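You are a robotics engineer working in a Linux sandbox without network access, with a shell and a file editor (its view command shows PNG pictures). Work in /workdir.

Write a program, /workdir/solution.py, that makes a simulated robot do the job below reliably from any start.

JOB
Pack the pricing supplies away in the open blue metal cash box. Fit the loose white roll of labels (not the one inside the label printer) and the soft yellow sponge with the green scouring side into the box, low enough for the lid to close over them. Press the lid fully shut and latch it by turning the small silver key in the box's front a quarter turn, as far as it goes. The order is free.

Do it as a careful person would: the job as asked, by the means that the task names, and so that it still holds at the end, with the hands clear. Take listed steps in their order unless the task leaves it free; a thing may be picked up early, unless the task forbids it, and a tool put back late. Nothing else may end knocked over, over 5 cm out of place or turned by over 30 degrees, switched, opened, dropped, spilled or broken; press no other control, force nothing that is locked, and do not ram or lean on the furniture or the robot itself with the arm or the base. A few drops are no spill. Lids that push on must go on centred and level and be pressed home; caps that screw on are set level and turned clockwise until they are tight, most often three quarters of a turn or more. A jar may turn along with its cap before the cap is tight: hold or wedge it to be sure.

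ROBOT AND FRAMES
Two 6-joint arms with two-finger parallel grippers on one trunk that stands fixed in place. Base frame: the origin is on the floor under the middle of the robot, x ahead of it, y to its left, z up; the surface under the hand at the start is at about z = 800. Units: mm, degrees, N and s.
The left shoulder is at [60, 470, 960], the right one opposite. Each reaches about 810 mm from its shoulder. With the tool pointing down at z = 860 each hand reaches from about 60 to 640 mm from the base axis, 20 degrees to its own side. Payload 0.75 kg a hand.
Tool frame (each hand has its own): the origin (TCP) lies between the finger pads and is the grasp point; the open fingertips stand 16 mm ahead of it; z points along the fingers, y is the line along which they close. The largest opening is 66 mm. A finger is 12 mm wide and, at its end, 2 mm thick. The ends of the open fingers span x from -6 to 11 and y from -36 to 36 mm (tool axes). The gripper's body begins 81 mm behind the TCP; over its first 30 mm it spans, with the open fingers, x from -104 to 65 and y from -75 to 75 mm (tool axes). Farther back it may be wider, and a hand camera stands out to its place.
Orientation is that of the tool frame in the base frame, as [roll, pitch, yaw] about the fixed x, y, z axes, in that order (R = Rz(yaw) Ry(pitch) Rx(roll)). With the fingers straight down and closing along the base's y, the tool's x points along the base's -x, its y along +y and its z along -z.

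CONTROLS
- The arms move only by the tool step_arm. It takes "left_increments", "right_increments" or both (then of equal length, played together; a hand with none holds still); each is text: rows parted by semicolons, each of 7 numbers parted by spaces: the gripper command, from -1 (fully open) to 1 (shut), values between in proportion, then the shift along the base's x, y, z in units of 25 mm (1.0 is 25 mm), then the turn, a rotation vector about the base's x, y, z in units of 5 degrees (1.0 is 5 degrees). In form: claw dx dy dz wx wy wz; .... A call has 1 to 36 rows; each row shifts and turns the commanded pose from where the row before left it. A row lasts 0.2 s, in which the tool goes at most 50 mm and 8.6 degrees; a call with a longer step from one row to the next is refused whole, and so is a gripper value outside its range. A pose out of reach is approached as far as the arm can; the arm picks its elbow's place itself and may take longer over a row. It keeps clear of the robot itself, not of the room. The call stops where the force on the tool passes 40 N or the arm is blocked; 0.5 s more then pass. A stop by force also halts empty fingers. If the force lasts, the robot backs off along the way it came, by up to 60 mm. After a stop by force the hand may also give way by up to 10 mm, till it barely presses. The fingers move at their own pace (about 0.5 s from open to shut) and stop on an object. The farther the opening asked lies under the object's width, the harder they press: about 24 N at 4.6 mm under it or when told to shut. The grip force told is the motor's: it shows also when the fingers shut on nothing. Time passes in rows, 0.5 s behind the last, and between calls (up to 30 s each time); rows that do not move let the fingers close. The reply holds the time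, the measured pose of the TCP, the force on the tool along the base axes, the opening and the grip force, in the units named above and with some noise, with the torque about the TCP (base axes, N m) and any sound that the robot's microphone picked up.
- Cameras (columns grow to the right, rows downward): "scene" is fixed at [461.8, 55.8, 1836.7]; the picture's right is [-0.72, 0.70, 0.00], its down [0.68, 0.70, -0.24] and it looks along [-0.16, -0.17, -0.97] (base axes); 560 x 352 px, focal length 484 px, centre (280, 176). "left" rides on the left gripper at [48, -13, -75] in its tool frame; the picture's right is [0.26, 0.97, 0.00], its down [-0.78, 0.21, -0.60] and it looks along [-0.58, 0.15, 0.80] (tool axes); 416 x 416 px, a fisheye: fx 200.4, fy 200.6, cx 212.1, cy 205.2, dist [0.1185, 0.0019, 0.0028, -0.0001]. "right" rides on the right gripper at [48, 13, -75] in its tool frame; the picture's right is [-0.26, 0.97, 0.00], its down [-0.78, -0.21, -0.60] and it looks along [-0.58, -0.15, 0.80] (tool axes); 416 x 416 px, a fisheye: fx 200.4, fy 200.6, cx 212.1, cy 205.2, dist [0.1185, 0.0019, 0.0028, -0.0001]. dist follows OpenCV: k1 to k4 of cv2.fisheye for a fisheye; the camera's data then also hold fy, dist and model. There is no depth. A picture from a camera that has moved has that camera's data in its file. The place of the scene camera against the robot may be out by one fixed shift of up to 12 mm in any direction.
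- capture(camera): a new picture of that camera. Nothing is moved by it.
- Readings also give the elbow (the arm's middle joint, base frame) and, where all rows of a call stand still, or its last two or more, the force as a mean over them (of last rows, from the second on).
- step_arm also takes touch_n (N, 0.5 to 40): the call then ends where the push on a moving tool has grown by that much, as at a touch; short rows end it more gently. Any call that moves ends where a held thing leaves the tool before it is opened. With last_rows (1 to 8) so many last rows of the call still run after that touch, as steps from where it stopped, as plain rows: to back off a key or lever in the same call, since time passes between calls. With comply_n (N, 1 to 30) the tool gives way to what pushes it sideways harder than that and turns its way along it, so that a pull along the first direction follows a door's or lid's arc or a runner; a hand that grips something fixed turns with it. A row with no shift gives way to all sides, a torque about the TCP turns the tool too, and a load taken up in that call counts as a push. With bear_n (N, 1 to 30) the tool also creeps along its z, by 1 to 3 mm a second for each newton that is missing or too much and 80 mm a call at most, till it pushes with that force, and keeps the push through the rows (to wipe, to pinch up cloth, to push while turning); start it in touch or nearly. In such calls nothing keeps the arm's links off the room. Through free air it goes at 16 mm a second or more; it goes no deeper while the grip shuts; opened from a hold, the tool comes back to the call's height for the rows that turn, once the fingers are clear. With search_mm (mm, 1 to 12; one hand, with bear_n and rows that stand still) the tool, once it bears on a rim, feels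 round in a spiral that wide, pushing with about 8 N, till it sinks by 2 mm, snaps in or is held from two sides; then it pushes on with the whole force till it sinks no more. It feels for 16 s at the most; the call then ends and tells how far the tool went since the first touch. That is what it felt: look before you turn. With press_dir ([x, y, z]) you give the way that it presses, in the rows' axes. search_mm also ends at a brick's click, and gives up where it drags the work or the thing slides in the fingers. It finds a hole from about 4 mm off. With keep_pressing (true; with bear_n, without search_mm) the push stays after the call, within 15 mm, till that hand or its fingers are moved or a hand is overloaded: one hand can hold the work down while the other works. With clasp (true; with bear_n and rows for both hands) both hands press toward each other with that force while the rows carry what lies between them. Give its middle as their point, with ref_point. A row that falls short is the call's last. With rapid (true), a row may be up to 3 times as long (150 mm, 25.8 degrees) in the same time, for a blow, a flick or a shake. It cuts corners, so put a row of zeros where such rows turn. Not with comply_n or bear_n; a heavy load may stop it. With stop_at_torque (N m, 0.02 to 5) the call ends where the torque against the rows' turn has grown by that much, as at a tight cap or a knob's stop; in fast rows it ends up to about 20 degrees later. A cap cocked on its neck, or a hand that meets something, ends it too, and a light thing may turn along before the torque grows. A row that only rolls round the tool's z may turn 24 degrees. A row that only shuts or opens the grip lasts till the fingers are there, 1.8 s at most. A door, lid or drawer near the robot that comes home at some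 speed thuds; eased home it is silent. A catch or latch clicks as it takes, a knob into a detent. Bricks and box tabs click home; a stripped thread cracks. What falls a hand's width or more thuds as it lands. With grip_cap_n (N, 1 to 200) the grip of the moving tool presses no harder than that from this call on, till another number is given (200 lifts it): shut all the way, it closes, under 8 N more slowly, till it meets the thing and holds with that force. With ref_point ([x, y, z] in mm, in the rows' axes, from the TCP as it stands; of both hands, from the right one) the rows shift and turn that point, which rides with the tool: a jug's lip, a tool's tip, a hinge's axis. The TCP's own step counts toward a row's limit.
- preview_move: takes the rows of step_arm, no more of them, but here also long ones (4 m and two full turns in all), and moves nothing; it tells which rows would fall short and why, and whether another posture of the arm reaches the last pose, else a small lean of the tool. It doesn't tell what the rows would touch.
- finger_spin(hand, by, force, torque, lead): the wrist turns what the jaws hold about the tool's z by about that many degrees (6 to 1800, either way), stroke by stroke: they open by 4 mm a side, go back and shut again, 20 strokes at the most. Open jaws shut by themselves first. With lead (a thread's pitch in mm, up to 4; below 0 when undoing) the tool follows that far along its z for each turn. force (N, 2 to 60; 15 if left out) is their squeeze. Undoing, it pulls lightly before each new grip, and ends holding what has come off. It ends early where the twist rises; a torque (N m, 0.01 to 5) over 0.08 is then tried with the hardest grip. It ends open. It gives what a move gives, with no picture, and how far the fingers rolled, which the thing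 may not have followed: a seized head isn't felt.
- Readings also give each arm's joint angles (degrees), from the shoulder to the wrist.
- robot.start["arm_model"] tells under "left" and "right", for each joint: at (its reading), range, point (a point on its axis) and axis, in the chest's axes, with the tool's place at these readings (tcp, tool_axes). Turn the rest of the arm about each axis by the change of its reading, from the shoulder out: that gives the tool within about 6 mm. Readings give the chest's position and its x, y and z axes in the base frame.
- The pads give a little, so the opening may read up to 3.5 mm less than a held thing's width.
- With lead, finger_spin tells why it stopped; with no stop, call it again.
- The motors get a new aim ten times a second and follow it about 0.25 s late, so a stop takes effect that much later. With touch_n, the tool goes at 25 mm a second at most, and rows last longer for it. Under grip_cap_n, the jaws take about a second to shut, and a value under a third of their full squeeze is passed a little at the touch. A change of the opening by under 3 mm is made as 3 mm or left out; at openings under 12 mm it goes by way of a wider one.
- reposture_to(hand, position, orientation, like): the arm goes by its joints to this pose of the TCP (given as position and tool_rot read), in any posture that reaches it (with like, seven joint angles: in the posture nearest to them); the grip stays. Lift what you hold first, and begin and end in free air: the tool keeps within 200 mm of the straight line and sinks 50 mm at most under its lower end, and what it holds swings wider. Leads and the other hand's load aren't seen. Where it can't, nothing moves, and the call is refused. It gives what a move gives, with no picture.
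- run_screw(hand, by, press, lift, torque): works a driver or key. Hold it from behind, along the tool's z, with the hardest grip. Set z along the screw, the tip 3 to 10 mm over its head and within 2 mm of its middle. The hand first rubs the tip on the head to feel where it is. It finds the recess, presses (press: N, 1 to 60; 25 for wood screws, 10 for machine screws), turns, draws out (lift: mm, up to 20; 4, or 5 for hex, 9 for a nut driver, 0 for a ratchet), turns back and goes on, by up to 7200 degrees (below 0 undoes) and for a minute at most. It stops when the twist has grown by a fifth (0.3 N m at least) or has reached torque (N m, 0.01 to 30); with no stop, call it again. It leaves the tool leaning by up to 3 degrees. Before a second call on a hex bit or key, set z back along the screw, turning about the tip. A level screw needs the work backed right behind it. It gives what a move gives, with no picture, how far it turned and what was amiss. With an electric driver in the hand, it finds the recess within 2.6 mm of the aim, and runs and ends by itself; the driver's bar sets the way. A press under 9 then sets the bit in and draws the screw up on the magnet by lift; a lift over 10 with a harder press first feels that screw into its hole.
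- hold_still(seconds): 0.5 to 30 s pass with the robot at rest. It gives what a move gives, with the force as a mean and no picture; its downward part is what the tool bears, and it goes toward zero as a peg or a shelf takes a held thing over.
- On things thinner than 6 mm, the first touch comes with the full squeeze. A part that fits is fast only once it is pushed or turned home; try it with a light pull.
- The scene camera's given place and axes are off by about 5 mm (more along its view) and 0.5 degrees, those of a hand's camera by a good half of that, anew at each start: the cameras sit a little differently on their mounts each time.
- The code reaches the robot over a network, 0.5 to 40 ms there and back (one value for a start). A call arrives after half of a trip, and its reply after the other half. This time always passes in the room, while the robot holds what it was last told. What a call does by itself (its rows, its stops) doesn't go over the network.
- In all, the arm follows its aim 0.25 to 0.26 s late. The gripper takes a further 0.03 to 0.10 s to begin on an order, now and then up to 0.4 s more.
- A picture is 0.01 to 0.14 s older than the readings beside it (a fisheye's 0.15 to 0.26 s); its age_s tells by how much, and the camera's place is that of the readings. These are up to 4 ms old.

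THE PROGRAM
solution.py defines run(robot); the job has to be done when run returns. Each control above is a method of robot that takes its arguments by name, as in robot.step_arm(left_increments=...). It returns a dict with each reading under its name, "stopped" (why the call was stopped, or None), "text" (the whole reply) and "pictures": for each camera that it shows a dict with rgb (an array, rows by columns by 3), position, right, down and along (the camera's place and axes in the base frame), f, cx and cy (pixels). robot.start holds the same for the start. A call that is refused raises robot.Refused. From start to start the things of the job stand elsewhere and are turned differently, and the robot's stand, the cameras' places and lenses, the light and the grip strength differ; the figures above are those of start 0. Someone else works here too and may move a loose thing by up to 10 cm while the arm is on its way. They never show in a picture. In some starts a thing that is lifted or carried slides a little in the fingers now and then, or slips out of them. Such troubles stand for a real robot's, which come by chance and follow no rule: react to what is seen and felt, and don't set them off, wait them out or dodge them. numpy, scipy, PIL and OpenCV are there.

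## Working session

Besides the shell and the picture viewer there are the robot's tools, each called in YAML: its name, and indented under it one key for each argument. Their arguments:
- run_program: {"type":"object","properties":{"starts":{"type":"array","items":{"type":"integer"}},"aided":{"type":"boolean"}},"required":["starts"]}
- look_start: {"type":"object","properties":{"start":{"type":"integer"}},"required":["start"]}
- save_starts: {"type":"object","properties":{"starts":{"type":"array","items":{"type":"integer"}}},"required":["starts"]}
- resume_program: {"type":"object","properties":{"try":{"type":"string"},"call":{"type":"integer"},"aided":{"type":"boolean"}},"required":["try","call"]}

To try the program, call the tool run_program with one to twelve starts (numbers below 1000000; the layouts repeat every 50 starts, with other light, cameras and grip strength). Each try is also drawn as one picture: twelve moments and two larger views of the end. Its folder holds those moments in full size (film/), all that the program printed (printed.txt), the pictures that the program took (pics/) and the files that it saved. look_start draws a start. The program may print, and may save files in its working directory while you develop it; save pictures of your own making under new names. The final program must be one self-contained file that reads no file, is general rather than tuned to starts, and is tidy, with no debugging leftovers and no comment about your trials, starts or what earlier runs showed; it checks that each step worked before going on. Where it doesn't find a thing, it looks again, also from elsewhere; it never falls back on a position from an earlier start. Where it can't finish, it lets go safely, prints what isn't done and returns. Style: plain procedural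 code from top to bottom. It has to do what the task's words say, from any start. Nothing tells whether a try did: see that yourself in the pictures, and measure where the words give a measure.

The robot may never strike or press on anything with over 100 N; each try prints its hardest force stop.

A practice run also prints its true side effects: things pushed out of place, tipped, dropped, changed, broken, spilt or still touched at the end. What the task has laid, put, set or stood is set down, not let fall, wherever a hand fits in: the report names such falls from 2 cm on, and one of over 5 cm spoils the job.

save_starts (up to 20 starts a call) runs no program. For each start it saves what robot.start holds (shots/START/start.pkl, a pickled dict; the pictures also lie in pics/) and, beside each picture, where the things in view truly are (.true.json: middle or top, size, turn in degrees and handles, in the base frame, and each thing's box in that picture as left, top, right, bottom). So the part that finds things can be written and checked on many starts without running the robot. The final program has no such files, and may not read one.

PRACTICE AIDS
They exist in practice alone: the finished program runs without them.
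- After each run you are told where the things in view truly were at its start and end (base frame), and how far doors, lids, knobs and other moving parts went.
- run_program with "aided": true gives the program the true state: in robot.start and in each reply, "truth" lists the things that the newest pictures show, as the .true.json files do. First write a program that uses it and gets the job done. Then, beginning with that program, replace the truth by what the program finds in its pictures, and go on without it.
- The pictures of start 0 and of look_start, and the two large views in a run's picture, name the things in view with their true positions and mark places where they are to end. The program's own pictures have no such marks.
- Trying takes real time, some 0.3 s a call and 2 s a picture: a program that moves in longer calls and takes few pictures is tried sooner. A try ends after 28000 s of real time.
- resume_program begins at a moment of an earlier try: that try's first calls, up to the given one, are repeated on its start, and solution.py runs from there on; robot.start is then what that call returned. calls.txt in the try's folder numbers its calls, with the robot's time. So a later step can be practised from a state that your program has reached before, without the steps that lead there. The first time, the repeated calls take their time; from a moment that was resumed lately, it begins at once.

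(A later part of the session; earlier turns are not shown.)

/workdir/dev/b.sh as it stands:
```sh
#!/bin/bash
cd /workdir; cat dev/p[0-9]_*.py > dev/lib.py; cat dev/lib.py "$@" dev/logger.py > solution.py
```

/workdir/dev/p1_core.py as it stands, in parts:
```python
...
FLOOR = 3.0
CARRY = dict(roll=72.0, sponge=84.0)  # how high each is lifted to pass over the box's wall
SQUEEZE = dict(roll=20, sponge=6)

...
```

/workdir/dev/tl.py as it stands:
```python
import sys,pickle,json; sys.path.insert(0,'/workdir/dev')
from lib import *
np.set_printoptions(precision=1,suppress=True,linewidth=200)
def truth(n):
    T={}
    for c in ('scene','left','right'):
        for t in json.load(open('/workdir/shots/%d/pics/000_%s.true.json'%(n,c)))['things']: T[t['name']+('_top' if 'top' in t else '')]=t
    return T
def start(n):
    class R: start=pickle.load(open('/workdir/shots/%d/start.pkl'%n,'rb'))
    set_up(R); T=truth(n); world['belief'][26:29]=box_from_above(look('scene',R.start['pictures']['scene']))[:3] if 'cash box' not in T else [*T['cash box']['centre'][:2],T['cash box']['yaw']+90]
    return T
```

```bash
cd /workdir/dev; cat p5_plan.py p6_find.py p7_pack.py
```

```text
# ---------------------------------------------------------------- keeping clear

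def cage(*rings):
    """Points on the edges of a body given by its cross-sections (x from, x to, y from, y to, z)."""
    rings = np.array([[[x0, y0, z], [x1, y0, z], [x1, y1, z], [x0, y1, z]] for x0, x1, y0, y1, z in rings], float)
    starts = np.vstack([*rings, *rings[:-1]])
    ends = np.vstack([*np.roll(rings, 1, 1), *rings[1:]])
    return np.vstack([np.linspace(a, b, int(np.linalg.norm(b - a) / 9) + 2)[:-1] for a, b in zip(starts, ends)]
                     + [rings[-1]])


FINGER = cage((-2, 8, 0, 2, 16), (-6, 14, 0, 9, -2), (-22, 31, 0, 25, -42), (-18, 28, 0, 25, -76))
BODY = np.vstack([cage((-23, 23, -76, 76, -76), (-23, 23, -76, 76, -97)),
                  cage((30, 66, -23, 23, -72), (30, 66, -23, 23, -90)),
                  cage((-112, -62, -24, 24, -100), (-112, -35, -24, 24, -135)),
                  cage((-35, 30, -25, 25, -90), (-35, 35, -35, 35, -220))])


def hand_points(width):
    finger = FINGER + Y * width / 2
    return np.vstack([finger, finger * [1, -1, 1], BODY])


def block_gap(points, low, high):
    out = np.maximum(np.asarray(low) - points, points - np.asarray(high))
    return (np.linalg.norm(np.maximum(out, 0), axis=1) + np.minimum(out.max(1), 0)).min()


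def thing_points(thing):
    """Points on a thing's outside, in its own frame."""
    if thing["round"]:
        return np.vstack([circle(ROLL_R, z, 20)[0] for z in (0, ROLL_H)])
    x, y = thing["half"]
    return cage((-x, x, -y, y, 0), (-x, x, -y, y, thing["height"]))


def gap_to_things(points, but=None):
    return min([block_gap(apply(inv(thing["pose"]), points), [*-thing["half"], 0], [*thing["half"], thing["height"]])
                for name, thing in world["things"].items() if name != but] + [100.0])


def gap_to_box(points):
    points = apply(inv(box_frame()), points)
    out = np.abs(points[:, :2]) - [BOX_X, BOX_Y]
    beside = np.linalg.norm(np.maximum(out, 0), axis=1) - np.minimum(out.max(1) + 2, 0)
    walls = np.hypot(beside, np.maximum(points[:, 2] - BOX_H, 0)).min()
    lid = block_gap(apply(inv(lid_frame(world["lid"])), points), [-2 * BOX_X - 8, -BOX_Y, 0], [0, BOX_Y, LID_H])
    return min(walls, lid, block_gap(points, KEY - 13, KEY + [23, 13, 13]))


def room(T, width, but=None):
    """The gripper's least distance from the box, the things and, but for its fingers, the table."""
    points = apply(T, hand_points(width))
    return min(gap_to_box(points), gap_to_things(points, but), apply(T, BODY)[:, 2].min() - box_frame()[2, 3])


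def clutter_under(T):
    """How much of the gripper would stand before other coloured things in the scene's picture."""
    view = world["scene"]
    points = apply(T, hand_points(66))
    return sample(view["clutter"], project(view, apply(inv(view["camera"]), points))[None]).mean()


def strain(hand, poses):
    """Grows as the arm nears its limits at one of these poses; infinite where it can't reach."""
    path = [angles_for(hand, T) for T in poses]
    if any(q is None for q in path) or np.abs(np.diff(path, axis=0)).max(initial=0) > 120:
        return np.inf
    return max(np.maximum([52 - q[2], 44 - q[2], 30 - q[4], q[4] - 108, abs(q[3]) - 120, abs(q[5]) - 120], 0)
               @ [0.4, 1.5, 0.5, 0.3, 0.2, 0.2] for q in path)


def rest_pose(hand):
    return frame([240, -400 * arms[hand]["side"], 1060], axes(-Z, Y))


def travel(hand, goal):
    """Goes through free air by the simplest route that keeps clear of the box and high over the table."""
    arm, start = arms[hand], tool(hand)
    points, step = hand_points(arm["width"]), 20.0 if arm["load"] else 35.0

    def gaps(T):
        placed = apply(T, points)
        load = gap_to_box(apply(T, arm["load"]["points"])) + 9 if arm["load"] else 100
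        return np.array([gap_to_box(placed), placed[:, 2].min() - TABLE - 62, load])

    ends = [(T[:3, 3], gaps(T) - 4) for T in (start, goal)]

    def spare(T):
        needed = np.min([gap + 0.15 * np.linalg.norm(T[:3, 3] - p) for p, gap in ends] + [[25] * 3], 0)
        return (gaps(T) - needed).min()

    middle, best = frame([270, -220 * arm["side"], 1040], axes(-Z, Y)), (-np.inf, None)
    leave = [[]] + [[shifted(start, way)] for way in (50 * Z, -70 * start[:3, 2], [-50, 0, 100])]
    arrive = [[]] + [[shifted(goal, way)] for way in (50 * Z, -70 * goal[:3, 2], [-50, 0, 100])]
    for stops in sorted((a + via + b for via in ([], [middle]) for a in leave for b in arrive), key=len):
        postures = [arm["q"]] + [angles_for(hand, T) for T in stops + [goal]]
        if any(q is None for q in postures):
            continue
        path = []
        for a, b in zip(postures, postures[1:]):
            length = np.linalg.norm(np.diff([tool(hand, q)[:3, 3] for q in np.linspace(a, b, 5)], axis=0), axis=1).sum()
            path += list(np.linspace(a, b, int(max(length, 5 * np.abs(b - a).max()) / step) + 2)[1:])
        least = min(spare(tool(hand, q)) for q in path)
        if least > best[0]:
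            best = (least, path)
        if least >= 0:
            break
    if best[0] < -10:
        raise Trouble("the %s arm finds no free way" % hand)
    reply = follow(hand, best[1], rest=2)
    if reply["stopped"]:
        raise Trouble("the %s arm was stopped: %s" % (hand, reply["stopped"]))


def park(hand):
    if np.linalg.norm(tool(hand)[:3, 3] - rest_pose(hand)[:3, 3]) > 40:
        travel(hand, rest_pose(hand))


# ---------------------------------------------------------------- planning a carry

def tip_height(thing):
    return max(8.0, thing["height"] - 38)


def grips_for(thing):
    """Ways to hold the thing, each as a cost and the tool in the thing's frame.

    A sponge that lies flat is as wide as the fingers open, so it is taken across a corner.
    """
    for tilt in (0, 12, 24, 34, 44):
        for side in (1, -1):
            if thing["half"][1] > 30:
                back = unit([-1, side, 0])
                point, cost = [-48, 33 * side, 0] - 17 * back, 0.4 * tilt + 1.5 * max(0, tilt - 24)
                across = np.cross(back, Z)
            else:
                back, point, cost, across = -X, np.zeros(3), 0.4 * tilt + 6 * (side < 0), Y * side
            slope = np.tan(np.radians(tilt))
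            yield cost, tip_at(point + tip_height(thing) * Z - 12 * slope * back, axes(-Z - slope * back, across))


def hover(thing, grip, above):
    """The gripping pose raised till the fingertips are this far above the thing."""
    return shifted(grip, Z * (thing["height"] - tip_height(thing) + above))


def inside_box(thing, pose):
    """By how much a thing at this pose (in the box frame) keeps off the walls and the lock."""
    points = apply(pose, thing_points(thing))
    lock = block_gap(points * [1, 1, 0], [-BOX_X, -22, 0], [-BOX_X + 26, 22, 0])
    return min((np.array([BOX_X, BOX_Y]) - 2 - np.abs(points[:, :2])).min(), lock)


def tightness(gap):
    return 0.25 * max(0, 23 - gap) ** 2


def best_pick(hand, name, grip):
    """The cost and the thing's frame for the best way to take it with this grip."""
    thing, options = world["things"][name], []
    outward = yaw_of(thing["pose"][:3, 3] - arms[hand]["shoulder"])
    for yaw in range(0, 360, 20 if thing["round"] else 180):
        pose = thing["pose"] @ flat(0, 0, yaw, 0)
        T = pose @ grip
        cost = strain(hand, [T, hover(thing, T, 70), shifted(T, CARRY[name] * Z)])
        if np.isfinite(cost):
            cost += 0.5 * tightness(min(room(T, 66, name), room(hover(thing, T, 10), 66, name)))
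            cost += 80 * clutter_under(T) + 3 * abs(np.sin(np.radians(yaw_of(pose[:3, 0]) - outward))) * thing["round"]
            cost += 0.03 * np.linalg.norm(turn_of(T[:3, :3] @ rest_pose(hand)[:3, :3].T))
            options.append((cost, yaw, pose))
    return min(options)[::2] if options else (np.inf, None)


def spots_in_box(name):
    """Places for the thing in the box, in the box frame, each with a cost; the roll keeps to the right."""
    thing, box = world["things"][name], box_frame()
    for x in range(-32, 25, 14):
        for y in range(-84, -50, 12) if name == "roll" else range(0, 73, 12):
            for yaw in range(-150, 151, 15):
                spot = flat(x, y, yaw, FLOOR)
                margin = min(inside_box(thing, spot), gap_to_things(apply(box @ spot, thing_points(thing)), name))
                if margin > 10:
                    yield spot, max(0, 22 - margin) + 0.01 * abs(yaw)


def spots_between_hands(name):
    """Free places on the table before the box that both hands reach."""
    thing, box = world["things"][name], box_frame()
    for x, y, yaw in np.mgrid[-250:-169:20, -60:61:30, -120:121:20].reshape(3, -1).T:
        pose = flat(box[0, 3] + x, y, yaw, box[2, 3])
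        points = apply(pose, thing_points(thing))
        if points[:, 0].min() > 230 and min(gap_to_box(points) - 35, gap_to_things(points, name)) > 30:
            yield inv(box) @ pose, 0.05 * abs(y - box[1, 3])


def best_place(hand, name, grip, spots):
    """The cost and the spot for the best way to set the thing down with this grip."""
    options = []
    for spot, cost in spots:
        T = box_frame() @ spot @ grip
        if inverse(hand, shifted(T, CARRY[name] * Z)) is not None:
            cost += strain(hand, [T, shifted(T, CARRY[name] * Z)])
            if np.isfinite(cost):
                cost += tightness(min(room(T, 66, name), room(shifted(T, CARRY[name] * Z), 66, name)))
                options.append((cost, len(options), spot))
    return min(options)[::2] if options else (np.inf, None)


def best_carry(name, spots):
    """The cost, the hand and the grip with which the thing is best brought to one of the spots."""
    best = (np.inf, None, None)
    for grip_cost, grip in grips_for(world["things"][name]):
        for hand in HANDS:
            cost = grip_cost + best_pick(hand, name, grip)[0]
            if cost < best[0]:
                cost += best_place(hand, name, grip, spots)[0]
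            if cost < best[0]:
                best = (cost, hand, grip)
    return best


# ---------------------------------------------------------------- finding things

def box_from_above(view):
    guess = search_box(view)
    fit = fit_box_from_above(view, guess) if guess else dict(share=0)
    return fit["x"] if fit["share"] > 0.3 else None


def box_has_moved(found):
    """Takes over a place found from above, where it differs from the one believed."""
    if found is None or np.all(np.abs(found[:3] - world["belief"][26:29]) < [14, 14, 4]):
        return False
    world["belief"] = np.concatenate([world["belief"][:26], found[:3], world["belief"][29:]])
    doubt_box(15, 3)
    return True


def box_for(hand):
    """The box as this hand now has it; where its camera can't tell, the scene's camera checks the belief."""
    box = sight_box(look(hand))
    if box is None and box_has_moved(box_from_above(look("scene"))):
        raise Trouble("the box has been moved")
    return box_frame() if box is None else box


def viewpoints(hand):
    """Reachable poses from which the hand's camera sees the whole box."""
    box, side = box_frame(), arms[hand]["side"]
    for swing, distance, pitch, roll in ((10, 270, 45, 0), (45, 250, 60, 25), (45, 260, 54, -30), (15, 235, 42, 10),
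                                         (55, 300, 52, 0), (35, 310, 46, -20), (60, 330, 48, 25), (25, 340, 42, 10)):
        d = box[:3, :3] @ turn(Z * swing * side) @ turn(Y * pitch) @ X
        T = frame(apply(box, [-10, 0, 0]) - distance * d, axes(d, np.cross(Z, d)) @ turn(Z * roll * side))
        if strain(hand, [T]) < 5:
            yield T


def table_viewpoints(hand):
    """Poses from which the hand's camera sees the parts of the table on its side."""
    for ahead, aside in ((300, 150), (260, 330), (380, 380), (200, 460)):
        yield frame([ahead, -aside * arms[hand]["side"], 1040], axes([0.45, 0, -1], Y))


def take_turn(hand):
    """Puts the other hand away and opens this one."""
    park(HANDS[hand == "left"])
    if arms[hand]["width"] < 65:
        set_fingers(hand, 66)


def view_box(hand):
    take_turn(hand)
    for T in viewpoints(hand):
        travel(hand, T)
        view = look(hand)
        if sight_box(view) is not None:
            return view
    raise Trouble("the %s hand's camera doesn't make out the box" % hand)


def look_over_table():
    """Takes the scene's picture with both hands away; notes the box and what else stands about."""
    for hand in HANDS:
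        park(hand)
    view = world["scene"] = look("scene")
    view["box"] = box_from_above(view)
    box_has_moved(view["box"])
    high, low = view["smooth"].max(2), view["smooth"].min(2)
    clutter = ((high - low) / (high + 20) > 0.35) & (view["blue"] < 0.3)
    view["clutter"] = cv2.GaussianBlur(cv2.dilate(clutter.astype(np.float32), np.ones((7, 7))), (0, 0), 3)
    return view


def find_box():
    """Finds the box, and learns from views of it the errors of both arms and of the scene's camera."""
    found = before = look_over_table()["box"]
    for hand in HANDS:
        if found is None:
            take_turn(hand)
            travel(hand, next(table_viewpoints(hand)))
            found = box_from_above(look(hand))
            box_has_moved(found)
    if found is None:
        raise Trouble("the box is nowhere to be seen")
    for hand in HANDS:
        take_turn(hand)
        seen = 0
        for T in list(viewpoints(hand))[:5]:
            travel(hand, T)
            seen += sight_box(look(hand)) is not None
        if seen < 2:
            raise Trouble("the %s hand's camera doesn't make out the box" % hand)
    place = box_frame()[:3, 3]
    after = look_over_table()["box"]
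    if before is not None and after is not None:
        if np.abs(after - before)[:2].max() > 6:
            raise Trouble("the box has been moved")
        world["scene_shift"] += place - after[[0, 1, 3]]
        world["belief"][26:28] = place[:2]


def find_thing(name, view, window):
    thing = (find_standing_roll if name == "roll" else find_sponge)(view, window, box_frame()[2, 3] + 1)
    if thing:
        world["things"][name] = thing
    return thing


def around(point, reach):
    return point[0] - reach, point[0] + reach, point[1] - reach, point[1] + reach


def table_window():
    x, y = box_frame()[:2, 3]
    return 130, x + 190, y - 560, y + 520


def locate(name):
    """Looks for a thing from above, then with the hands' cameras."""
    view = look_over_table()
    found = {other: find_thing(other, view, table_window()) for other in CARRY}
    thing = found[name]
    for hand in HANDS[::-1] if name == "roll" else HANDS:
        for T in table_viewpoints(hand):
            if thing is None:
                take_turn(hand)
                travel(hand, T)
                thing = find_thing(name, look(hand), table_window())
    if thing is None:
        world["things"].pop(name, None)
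        raise Trouble("the %s is nowhere to be seen" % name)
    view["clutter"][cover(view, apply(inv(view["camera"]) @ thing["pose"], thing_points(thing)[::4]), 14)] = 0


# ---------------------------------------------------------------- packing

def in_box(name):
    thing = world["things"].get(name)
    return thing is not None and np.all(np.abs(apply(inv(box_frame()), thing["pose"][:3, 3])[:2]) < [66, 108])


def plan_carry(name):
    """The hand, the grip and the kind of spot; where no one hand does it well, by way of the table's middle."""
    thing, inside, outside = world["things"][name], list(spots_in_box(name)), list(spots_between_hands(name))
    cost, hand, grip = best_carry(name, inside)
    if cost > 50:
        first, helper, first_grip = best_carry(name, outside)
        if first < cost - 30:
            world["things"][name] = dict(thing, pose=box_frame() @ best_place(helper, name, first_grip, outside)[1])
            second = best_carry(name, inside)[0]
            world["things"][name] = thing
            if first + second < cost - 20:
                return helper, first_grip, spots_between_hands
    if hand is None:
        raise Trouble("no hand can take the %s where it is" % name)
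    return hand, grip, spots_in_box


def match_turn(seen, pose):
    """The thing's newly seen frame, turned by its symmetry to lie nearest to the former one."""
    change = yaw_of(pose[:3, 0]) - yaw_of(seen["pose"][:3, 0])
    return seen["pose"] @ flat(0, 0, change if seen["round"] else 180 * round(change / 180), 0)


def home_in(hand, name, grip):
    """Brings the open fingers over the thing by the hand's camera, and gives the thing's frame."""
    thing, pose = world["things"][name], best_pick(hand, name, grip)[1]
    travel(hand, hover(thing, pose @ grip, 70))
    for above, within in ((70, 40), (30, 10), (10, 7)):
        settle(hand, hover(thing, pose @ grip, above), 1.5, 2)
        seen = find_thing(name, look(hand), around(pose[:3, 3], 90))
        if seen is None or seen["height"] != thing["height"] \
                or np.linalg.norm(apply(match_turn(seen, pose), grip[:3, 3]) - apply(pose, grip[:3, 3])) > within:
            raise Trouble("the %s is not where it was" % name)
        pose = match_turn(seen, pose)
    settle(hand, hover(thing, pose @ grip, 6), 1.0)
    return pose


def holds(hand):
    arm = arms[hand]
    if arm["load"] and arm["width"] < 8:
        arm["load"] = None
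    return arm["load"] is not None


def pick_up(name):
    hand, grip, spots = plan_carry(name)
    take_turn(hand)
    pose = home_in(hand, name, grip)
    goal = pose @ grip
    line(hand, [goal], 4, free=False, rest=2)
    if tool(hand)[2, 3] - goal[2, 3] > 13:
        raise Trouble("the fingers did not go down beside the %s" % name)
    settle(hand, goal, 4, 1)
    held = inv(pose) @ tool(hand)
    world["set_down"].discard(name)
    arms[hand]["load"] = dict(name=name, grip=grip, held=held, spots=spots, taken=tool(hand),
                              points=apply(inv(held), thing_points(world["things"][name])))
    set_fingers(hand, 0, SQUEEZE[name])
    if not holds(hand):
        raise Trouble("the fingers shut beside the %s" % name)
    stopped = line(hand, [shifted(goal, CARRY[name] * Z)], 8)["stopped"]
    if not stopped:
        settle(hand, shifted(goal, CARRY[name] * Z), 4, 1)
    if stopped or not holds(hand):
        raise Trouble("the %s did not come up" % name)


def let_go(hand):
    name = arms[hand]["load"]["name"]
    arms[hand]["load"] = None
    set_fingers(hand, 66)
    raise_hand(hand, CARRY[name] + 10)


def put_down(hand):
    load = arms[hand]["load"]
    name, held = load["name"], load["held"]
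    spot = best_place(hand, name, load["grip"], list(load["spots"](name)))[1]
    if spot is None:
        raise Trouble("the %s hand reaches no place for the %s" % (hand, name))
    travel(hand, shifted(box_frame() @ spot @ held, CARRY[name] * Z))
    goal = box_for(hand) @ spot @ held
    settle(hand, shifted(goal, (CARRY[name] - 6) * Z), 2, 2)
    stopped = line(hand, [shifted(goal, 22 * Z)], 8)["stopped"] \
        or line(hand, [shifted(goal, -3 * Z)], 4, free=False, rest=2)["stopped"]
    if stopped or not holds(hand) or tool(hand)[2, 3] - goal[2, 3] > 16:
        raise Trouble("the %s did not go down to its place" % name)
    let_go(hand)
    world["set_down"].add(name)
    del world["things"][name]
    find_thing(name, look(hand), around((goal @ inv(held))[:3, 3], 70))


def pack(name):
    for _ in range(3):
        if not any(map(holds, HANDS)):
            locate(name)
            if in_box(name) and name in world["set_down"]:
                return
            pick_up(name)
        put_down(next(filter(holds, HANDS)))
        if in_box(name):
            return
    raise Trouble("the %s doesn't come to lie in the box" % name)
```

```bash
cd /workdir/dev; cat p8_lid.py p9_key.py p9_run.py logger.py
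```

```text
# ---------------------------------------------------------------- the lid

def astride_lid(hand, way, angle, depth):
    """The tool in the box frame, a finger on either side of the lid's side edge, the tips this deep past it."""
    side, lid = -arms[hand]["side"], lid_frame(angle)
    d = turn(Z * -side * way[0]) @ turn(Y * way[1]) @ X
    return tip_at(apply(lid, [-135, BOX_Y * side, LID_H / 2]) + d * depth, axes(d, lid[:3, 2] * -side))


def best_lid_way():
    """The hand, and the swing and pitch from which it comes at the lid."""
    options = []
    for hand in HANDS:
        for way in np.mgrid[50:91:8, 14:29:7].reshape(2, -1).T.tolist():
            poses = [astride_lid(hand, way, LID_OPEN, -40)]
            poses += [astride_lid(hand, way, angle, 30) for angle in np.linspace(LID_OPEN, 10, 8)]
            cost = strain(hand, [box_frame() @ T for T in poses]) + 0.2 * abs(82 - way[0]) + 0.3 * abs(way[1] - 21)
            options.append((cost + 15 * (hand == "right"), hand, way))
    if np.isinf(min(options)[0]):
        raise Trouble("no hand reaches the lid")
    return min(options)[1:]


def lid_stands_open(view):
    points = apply(box_frame() @ lid_frame(LID_OPEN), [[-a, y, 0] for a in (110, 145) for y in (-70, 0, 70)])
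    return sample(view["blue"], project(view, apply(inv(view["camera"]), points))[None]).mean() > 0.4


def lower_lid():
    """Eases the lid down between the fingers, which slip out sideways at the end."""
    hand, way = best_lid_way()
    view_box(hand)
    travel(hand, box_frame() @ astride_lid(hand, way, LID_OPEN, -40))
    box = box_for(hand)
    line(hand, [box @ astride_lid(hand, way, LID_OPEN, 30)], 10)
    arms[hand]["grip"] = 1 - 48 / 33
    for angles, step, rest in ((np.linspace(LID_OPEN, 22, 14), 14, 0), ((16, 10.5), 4, 1)):
        line(hand, [box @ astride_lid(hand, way, angle, 30) for angle in angles], step, free=False, rest=rest)
    low = box @ astride_lid(hand, way, 10.5, 30)
    back = -unit(low[:3, 2] * [1, 1, 0])
    line(hand, [shifted(low, 26 * back)], 3, free=False, rest=0)
    line(hand, [shifted(low, 60 * back + 10 * Z)], 10, free=False)
    world["lid"] = 0.0
    doubt_box(6, 2)
    raise_hand(hand, 70)
    world["lid"] = LID_OPEN
    take_turn(hand)
    travel(hand, next(viewpoints(hand)))
    if lid_stands_open(look(hand)):
        raise Trouble("the lid did not come along")
    world["lid"] = 0.0


def press_lid():
    """Presses on the lid near its front with shut fingers; their height tells whether it is home."""
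    def over_lid(hand, tilt, height):
        return tip_at([-62, -45 * arms[hand]["side"], HINGE_H + LID_H + height], axes(turn(Y * -tilt) @ -Z, Y))

    _, hand, tilt = min((strain(hand, [box_frame() @ over_lid(hand, tilt, z) for z in (-20, 65)]) + 0.3 * tilt
                         + 5 * (hand == "right"), hand, tilt) for hand in HANDS for tilt in (0, 8, 16, 24))
    view_box(hand)
    travel(hand, box_frame() @ over_lid(hand, tilt, 65))
    box = box_for(hand)
    set_fingers(hand, 0)
    line(hand, [box @ over_lid(hand, tilt, 12)], 8)
    line(hand, [box @ over_lid(hand, tilt, -14)], 4, free=False, rest=3)
    gap = (tool(hand) - box @ over_lid(hand, tilt, 0))[2, 3]
    line(hand, [box @ over_lid(hand, tilt, 55)], 10)
    if gap > 3:
        raise Trouble("the lid stays ajar")


# ---------------------------------------------------------------- the key

def key_viewpoints():
    """Hands and poses from which a camera sees the key low and from aside, against the box's front."""
    options = []
    for hand in HANDS:
        for aside, swing, pitch in np.mgrid[35:66:15, 0:31:15, 26:41:7].reshape(3, -1).T:
            side = -arms[hand]["side"]
            d = turn(Z * -swing * side) @ turn(Y * pitch) @ X
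            R = axes(d, np.cross(Z, d))
            eye = KEY + [-105, aside * side, 28 + 1.5 * (pitch - 26)]
            T = box_frame() @ frame(eye - R @ arms[hand]["nominal"][:3, 3], R)
            cost = strain(hand, [T]) + 0.2 * (abs(aside - 50) + swing) + 0.5 * (pitch - 26)
            if np.isfinite(cost) and room(T, 66) > 14:
                options.append((cost + 10 * (np.linalg.norm(tool(hand)[:3, 3] - rest_pose(hand)[:3, 3]) < 40),
                                len(options), hand, T))
    return [option[2:] for option in sorted(options)]


def key_angle(view, box):
    """The turn of the key by the pale bar that the end of its bow makes before the blue; None if there is none."""
    r, b = view["smooth"][..., 0], view["smooth"][..., 2]
    pale = 1 - np.clip(2 * (b - r) / (b + 25), 0, 1)
    grid = KEY + np.mgrid[-10:-9, -26:26.1:0.5, -26:26.1:0.5][:, 0].transpose(1, 2, 0)
    image = sample(pale, project(view, apply(inv(view["camera"]) @ box, grid)))
    u, v = offsets(0.5, 14)
    scores = []
    for angle in range(-10, 105):
        c, s = np.cos(np.radians(angle)), np.sin(np.radians(angle))
        below, on, above = (mean_over(image, (np.abs(v * c - u * s) < 10) * np.clip(1.2 - np.abs(u * c + v * s - d), 0, 0.5))
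                            for d in (-3.5, 0, 3.5))
        scores.append((on - np.maximum(below, above))[30:-30, 30:-30].max())
    scores = cv2.GaussianBlur(np.array(scores)[:, None], (0, 0), 2)
    return int(scores.argmax()) - 10 if scores.max() > 0.25 else None


def read_key():
    for hand, T in key_viewpoints()[:9:3]:
        take_turn(hand)
        travel(hand, T)
        view = look(hand)
        box = sight_box(view)
        angle = key_angle(view, box_frame() if box is None else box)
        if angle is not None:
            return angle
    raise Trouble("the key can't be made out")


def pinch_key(way, angle, back=0.0):
    """The tool in the box frame, slanting down at the key's bow and rolled with it."""
    pitch, swing, flip = way
    d = turn(Z * swing) @ turn(Y * pitch) @ X
    return tip_at(KEY + [-2.5, 0, 0] + (7 - back) * d, axes(d, flip * np.cross(turn(X * angle) @ Z, d)))


def best_pinch(begin):
    """The hand, and the way in which it comes at the key as low as the table lets it."""
    options = []
    for hand in HANDS:
        for way in np.mgrid[36:49:3, -20:1:10, -1:2:2].reshape(3, -1).T.tolist():
            poses = [pinch_key(way, begin, 70)] + [pinch_key(way, angle) for angle in np.linspace(begin, KEY_END, 12)]
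            if min(apply(T, hand_points(20))[:, 2].min() for T in poses) > 11:
                cost = strain(hand, [box_frame() @ T for T in poses + [pinch_key(way, KEY_END, 60)]])
                options.append((cost + way[0] - 0.2 * way[1], hand, way))
    if np.isinf(min(options)[0]):
        raise Trouble("no hand reaches the key")
    return min(options)[1:]


def twist_key(begin, force):
    """Pinches the key's bow and rolls the hand till the key is at its stop."""
    hand, way = best_pinch(begin)
    view_box(hand)
    travel(hand, box_frame() @ pinch_key(way, begin, 70))
    box = box_for(hand)
    arms[hand]["grip"] = 1 - 28 / 33
    for back, step in ((25, 8), (0, 4)):
        line(hand, [box @ pinch_key(way, begin, back)], step)
        settle(hand, box @ pinch_key(way, begin, back))
    set_fingers(hand, 0, force)
    if arms[hand]["width"] > 1:
        line(hand, [box @ pinch_key(way, angle) for angle in np.linspace(begin, KEY_END, 12)], 10, free=False, rest=2)
    set_fingers(hand, 30)
    doubt_box(6, 2)
    line(hand, [shifted(tool(hand), -60 * tool(hand)[:3, 2])], 8, free=False)


def latch():
    for force in (17, 24, 30):
        angle = read_key()
        if angle >= 89:
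            return
        twist_key(max(angle, 0), force)
    if read_key() < 85:
        raise Trouble("the key doesn't go to its stop")


# ---------------------------------------------------------------- the job

def withdraw(hand):
    """Gets a hand away from the work after a mishap, with what it still holds."""
    arm = arms[hand]
    if arm["load"]:
        set_fingers(hand, 0, SQUEEZE[arm["load"]["name"]])
    rise = TABLE + 100 - apply(tool(hand), TIP)[2]
    if rise > 0:
        set_fingers(hand, 0, SQUEEZE[arm["load"]["name"]]) if holds(hand) else set_fingers(hand, min(arm["width"] + 12, 66))
        send(hand, between(arm["aim"], shifted(arm["aim"], rise * Z), 10), 2)
    holds(hand)
    park(hand)


def attempt(step, *arguments):
    """Does a step of the job; after a mishap it withdraws, looks anew and tries again."""
    for tries_left in range(5, -1, -1):
        try:
            return step(*arguments)
        except (Trouble, world["robot"].Refused) as trouble:
            if not tries_left:
                raise
            print("Trying again, since %s." % trouble)
        for hand in HANDS:
            withdraw(hand)
        doubt_box(6, 2)
        look_over_table()


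def run(robot):
    set_up(robot)
    for hand in HANDS:
        look(hand, robot.start["pictures"][hand])
    steps = [("find the box", find_box), ("pack the roll", pack, "roll"), ("pack the sponge", pack, "sponge"),
             ("lower the lid", lower_lid), ("press the lid shut", press_lid), ("turn the key", latch)]
    try:
        while steps:
            attempt(*steps[0][1:])
            del steps[0]
    except (Trouble, robot.Refused) as trouble:
        print("Giving up, since %s. Not done: %s." % (trouble, ", ".join(step[0] for step in steps)))
    for hand in HANDS:
        withdraw(hand)
    if not steps:
        print("The roll and the sponge are in the box, the lid is shut and the key is turned.")


# ---- dev harness
import pickle as _pk, traceback as _tb, time as _tm
np.set_printoptions(precision=1, suppress=True, linewidth=200)
_LOG=[]; _D=[0]
def dbg(*a):
    print('  '*_D[0]+'#%d'%(len(_LOG)-1),*a,file=open('trace.txt','a'))
class _Rob:
    def __init__(s,r): s._r=r; s.start=r.start; s.Refused=r.Refused; _LOG.append(('start',{},r.start)); s.n=0
    def __getattr__(s,n):
        f=getattr(s._r,n)
        def g(**k):
            r=f(**k); s.n+=1; _LOG.append((n,k,r))
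            if n=='step_arm':
                h='left' if 'left_increments' in k else 'right'
                ex=[l for l in r['text'].split('\n') if not l.startswith(('left','right','chest','clock'))]
                if r['stopped'] or 'sound' in r['text'] or 'hear' in r['text']:
                    dbg('CALL',h,'STOP' if r['stopped'] else '',r['stopped'],ex)
            return r
        return g
def _clk(): return next(r['clock'] for n,k,r in _LOG[::-1] if 'clock' in r)
def TRUTH():
    T={}
    for n,k,r in _LOG:
        for t in r.get('truth',[]) or []: T[t['name']+('_top' if 'top' in t else '')]=t
    return T
def _tr():
    T=TRUTH(); o=[]
    for k,s in (('label roll','R'),('sponge','S'),('cash box','B')):
        if k in T: o.append('%s(%.0f,%.0f,%.0f)'%(s,*T[k]['centre']))
    for k,s in (('cash box lid','L'),('cash box key','K')):
        if k in T and 'now' in T[k]: o.append('%s%.1f'%(s,T[k]['now']))
    return ' '.join(o)
def _s(v):
    if isinstance(v,np.ndarray): return '[%.1f %.1f %.1f y%.0f]'%(*v[:3,3],yaw_of(v[:3,0])) if v.shape==(4,4) else str(v)
    if isinstance(v,dict): return _s(v['pose'])+' h%.0f'%v['height'] if 'pose' in v else (v.get('hand') or 'scene')+':%d'%v.get('idx',-1) if 'smooth' in v else 'dict'
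    if isinstance(v,(tuple,list)): return '('+', '.join(map(_s,v[:6]))+')'
    if isinstance(v,float): return '%.1f'%v
    return getattr(v,'__name__',None) or str(v)
def _wrap(name,enter):
    f=globals()[name]
    def g(*a,**k):
        if enter: dbg('>',name,_s(a),'t=%.0f'%_clk()); _D[0]+=1
        try: r=f(*a,**k)
        except Trouble as e:
            if enter: dbg('TROUBLE',e)
            raise
        finally: _D[0]-=enter
        dbg('<',name,'' if enter else _s(a[:2]),'=',_s(r),'|',_tr()); return r
    globals()[name]=g
for _n in 'find_box pack locate pick_up home_in put_down lower_lid press_lid latch read_key twist_key withdraw'.split(): _wrap(_n,1)
for _n in 'box_from_above sight_box find_thing plan_carry best_lid_way lid_stands_open key_angle best_pinch'.split(): _wrap(_n,0)
_line=line
def line(hand,goals,step=15.0,**o):
    r=_line(hand,goals,step,**o); a=arms[hand]; T=tool(hand)
    if o.get('free') is False or a['load']: dbg('line',hand,'p',T[:3,3],'err',T[:3,3]-goals[-1][:3,3],'rot',turn_of(T[:3,:3]@goals[-1][:3,:3].T),'q',a['q'].round(0),'F',a['force'],'w',a['width'],'g',r[hand+'_grasp_force'])
    return r
_sf=set_fingers
def set_fingers(hand,width,force=200):
    _sf(hand,width,force)
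    if width<60: dbg('fingers',hand,width,force,'->',arms[hand]['width'],next(r[hand+'_grasp_force'] for n,k,r in _LOG[::-1] if hand+'_grasp_force' in r))
_VIEWS=[]; _look=look
def look(camera,pic=None):
    v=_look(camera,pic); v['idx']=len(_VIEWS); _VIEWS.append(dict(name=camera,n=world['robot'].n,pic=pic or _LOG[-1][2]['pictures'][camera],camera=v['camera'],free=v['free']>0,box=box_frame(),lid=world['lid'],tool=tool(camera) if camera in HANDS else None,truth=TRUTH())); return v
_run=run
def run(robot):
    try: _run(_Rob(robot))
    except Exception:
        dbg(_tb.format_exc()); print('CRASH')
    finally:
        dbg('END t=%.0f'%_clk(),'cpu %.0f'%_tm.process_time(),_tr()); _pk.dump(_LOG,open('log.pkl','wb')); _pk.dump(_VIEWS,open('views.pkl','wb'))
```

```bash
cd /workdir/dev; cat t18.py; cat s.py; ./b.sh; time python t18.py 0 2 4 7 16 18 22 23 26 28
```

```text
from tl import *
import lib,time
np.set_printoptions(precision=0,suppress=True,linewidth=200)
for n in map(int,sys.argv[1:]):
    T=start(n); S=lib.world['robot'].start
    lib.park=lambda h:None; lib.world['robot'].capture=lambda camera:S
    keep=world['belief'].copy(); v=look_over_table(); world['belief']=keep
    if 'sponge' not in T or 'label roll' not in T: print(n,'unseen'); continue
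    c=np.array(T['sponge']['corners'])[:,:2]; e1=c[1]-c[0];e2=c[2]-c[1]
    if np.linalg.norm(e1)<np.linalg.norm(e2): e1=e2
    world['things']={'roll':dict(pose=flat(*T['label roll']['centre'][:2],0),half=np.array([29.,29]),height=62,round=True),'sponge':dict(pose=flat(*T['sponge']['centre'][:2],yaw_of(e1)),half=SPONGE[:2],height=31,round=False)}
    th=world['things']['sponge']; v["clutter"][cover(v, apply(inv(v["camera"]) @ th["pose"], thing_points(th)[::4]), 14)] = 0
    out='%d %s v%s '%(n,keep[26:29],[len(list(viewpoints(h))) for h in HANDS])
    for name in ('roll','sponge'):
        for k in range(2):
            t0=time.time(); hand,grip,sp=plan_carry(name); c1,p=best_pick(hand,name,grip); c2,s=best_place(hand,name,grip,list(sp(name)))
            out+='| %s %s t%.0f %.0f+%.0f r%.0f %s %.0fs '%(name[0],hand[0],np.degrees(np.arccos(-grip[2,2])),c1,c2,room(box_frame()@s@grip,66,name),'RELAY' if sp is not spots_in_box else '',time.time()-t0)
            world['things'][name]['pose']=box_frame()@s
            if sp is spots_in_box: break
    out+='| lid %s'%(best_lid_way(),); world['lid']=0
    kv=key_viewpoints(); out+=' kv %d/%d'%(sum(h=='left' for h,_ in kv),len(kv)); out+=' pinch %s'%(best_pinch(0),)
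    print(out,flush=True)
import sys,glob,re
for pat in sys.argv[1:]:
  for d in sorted(glob.glob('/workdir/runs/%s*'%pat),key=lambda d:(d.split('/')[-1][:3],int(re.findall(r'start(\d+)',d)[0]))):
    try: L=open(d+'/trace.txt').read().split('\n')
    except OSError: print(d,'no trace'); continue
    o=[]
    for l in L:
        l=l.strip(); n=l.split(' ')[0]
        if 'TROUBLE' in l: 
            t=l.split('TROUBLE')[1].strip()
            if not o or t[:50] not in o[-1]: o.append('%s!%s'%(n,t[:50]))
        elif 'STOP' in l: o.append('%s STOP %s'%(n,re.sub(r'stopped in |\(|hand\)|the ','',l.split('STOP')[1])[:36]))
        elif 'CALL' in l and 'thud' not in l: o.append(n+l.split('None')[1][:40])
        elif 'thud' in l: o.append(n+'thud')
        elif '< plan_carry' in l: o.append(l.split('(')[1][0]+':'+l.split('= (')[1][0]+('~' if 'between' in l else ''))
        elif '< key_angle' in l: o.append('K%s/%s'%(l.split(') = ')[1].split(' ')[0],l.split(' K')[-1] if ' K' in l else ''))
        elif '< best_pinch' in l: o.append(l.split(' = ')[1].split(' |')[0].replace(' ','').replace('eft','').replace('ight',''))
        elif '< sight_box' in l and '= None' in l: o.append(n+'nobox')
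        elif '< find_thing' in l and '= None' in l: o.append(n+'no'+l.split('(')[1].split(':')[0].replace(', ','/'))
        elif re.search(r'fingers \w+ 0 6 ',l): o.append('w'+l.split('-> ')[1].replace(' ','/'))
        elif 'END' in l: o.append(l.split('END')[1])
        elif 'Traceback' in l: o.append('CRASH')
    print(d.split('/')[-1],' '.join(o))
0 [471. -50.   0.] v[8, 8] | r r t0 2+1 r27  1s | s l t12 1+55 r14  1s | lid ('left', [82, 21]) kv 6/12 pinch ('left', [36, 0, 1])
2 [490. -91.   4.] v[8, 8] | r r t0 2+1 r27  1s | s l t0 0+3 r40 RELAY 1s | s r t12 3+17 r19  1s | lid ('left', [74, 21]) kv 6/12 pinch ('left', [36, -10, 1])
4 [ 470. -100.    0.] v[8, 8] | r r t0 2+1 r27  1s | s l t0 0+6 r80 RELAY 1s | s r t0 4+11 r21  1s | lid ('left', [74, 21]) kv 6/12 pinch ('left', [36, -10, 1])
7 [521.  50.   0.] v[8, 8] | r l t44 6+1 r23  1s | s l t12 0+12 r18  1s | lid ('left', [74, 21]) kv 6/12 pinch ('left', [36, 0, 1])
16 [519. 104.   0.] v[8, 8] | r r t0 1+4 r90 RELAY 3s | r l t24 3+1 r27  1s | s l t0 0+16 r16  1s | lid ('left', [74, 21]) kv 6/12 pinch ('left', [36, 0, 1])
18 [521. -50.   0.] v[8, 8] | r r t12 1+1 r25  1s | s l t24 11+97 r6  2s | lid ('left', [66, 21]) kv 6/12 pinch ('left', [36, 0, 1])
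22 [553. 134.  -3.] v[8, 6] | r r t0 2+7 r100 RELAY 3s | r l t24 2+2 r21  1s | s l t0 1+9 r22  1s | lid ('left', [58, 21]) kv 6/10 pinch ('left', [36, 0, 1])
23 [521. -50.   0.] v[8, 8] | r r t12 2+1 r25  2s | s l t24 2+97 r6  2s | lid ('left', [66, 21]) kv 6/12 pinch ('left', [36, 0, 1])
26 [523.  71.  -2.] v[8, 8] | r r t34 2+26 r20  1s | s l t0 0+17 r19  1s | lid ('left', [66, 21]) kv 6/12 pinch ('left', [36, 0, 1])
28 [521.  50.   0.] v[8, 8] | r r t34 5+10 r20  1s | s l t12 1+15 r19  1s | lid ('left', [74, 21]) kv 6/12 pinch ('left', [36, 0, 1])
real	0m42.267s
user	0m40.035s
sys	0m0.693s
```

```bash
cd /workdir/dev; sed -i 's/CARRY = dict(roll=72.0, sponge=84.0)/CARRY = dict(roll=88.0, sponge=100.0)/; s/SQUEEZE = dict(roll=20, sponge=6)/SQUEEZE = dict(roll=20, sponge=9)/' p1_core.py; sed -i 's/0 6 /0 9 /' s.py; ./b.sh; (python t18.py 0 2 4 7 16 > /tmp/a.txt &  python t18.py 18 22 23 26 28 > /tmp/b.txt; wait); cat /tmp/a.txt /tmp/b.txt
```

```text
0 [471. -50.   0.] v[8, 8] | r r t0 2+1 r25  1s | s l t12 1+41 r14  1s | lid ('left', [82, 21]) kv 6/12 pinch ('left', [36, 0, 1])
2 [490. -91.   4.] v[8, 8] | r r t0 2+1 r27  1s | s l t0 0+3 r40 RELAY 1s | s r t12 3+18 r19  2s | lid ('left', [74, 21]) kv 6/12 pinch ('left', [36, -10, 1])
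4 [ 470. -100.    0.] v[8, 8] | r r t0 2+1 r27  1s | s l t0 0+6 r80 RELAY 2s | s r t0 4+15 r21  1s | lid ('left', [74, 21]) kv 6/12 pinch ('left', [36, -10, 1])
7 [521.  50.   0.] v[8, 8] | r l t44 6+1 r23  2s | s l t12 0+13 r18  1s | lid ('left', [74, 21]) kv 6/12 pinch ('left', [36, 0, 1])
16 [519. 104.   0.] v[8, 8] | r r t0 1+4 r90 RELAY 3s | r l t24 3+2 r21  1s | s l t0 0+5 r22  1s | lid ('left', [74, 21]) kv 6/12 pinch ('left', [36, 0, 1])
18 [521. -50.   0.] v[8, 8] | r r t12 1+2 r25  1s | s l t24 2+114 r5  2s | lid ('left', [66, 21]) kv 6/12 pinch ('left', [36, 0, 1])
22 [553. 134.  -3.] v[8, 6] | r r t0 2+7 r100 RELAY 3s | r l t24 2+2 r21  1s | s l t0 1+15 r22  1s | lid ('left', [58, 21]) kv 6/10 pinch ('left', [36, 0, 1])
23 [521. -50.   0.] v[8, 8] | r r t12 2+2 r25  1s | s l t24 2+105 r6  2s | lid ('left', [66, 21]) kv 6/12 pinch ('left', [36, 0, 1])
26 [523.  71.  -2.] v[8, 8] | r r t0 1+2 r84 RELAY 3s | r l t34 3+2 r25  1s | s l t12 3+9 r19  1s | lid ('left', [66, 21]) kv 6/12 pinch ('left', [36, 0, 1])
28 [521.  50.   0.] v[8, 8] | r r t34 5+15 r20  2s | s l t12 1+15 r19  1s | lid ('left', [74, 21]) kv 6/12 pinch ('left', [36, 0, 1])
```

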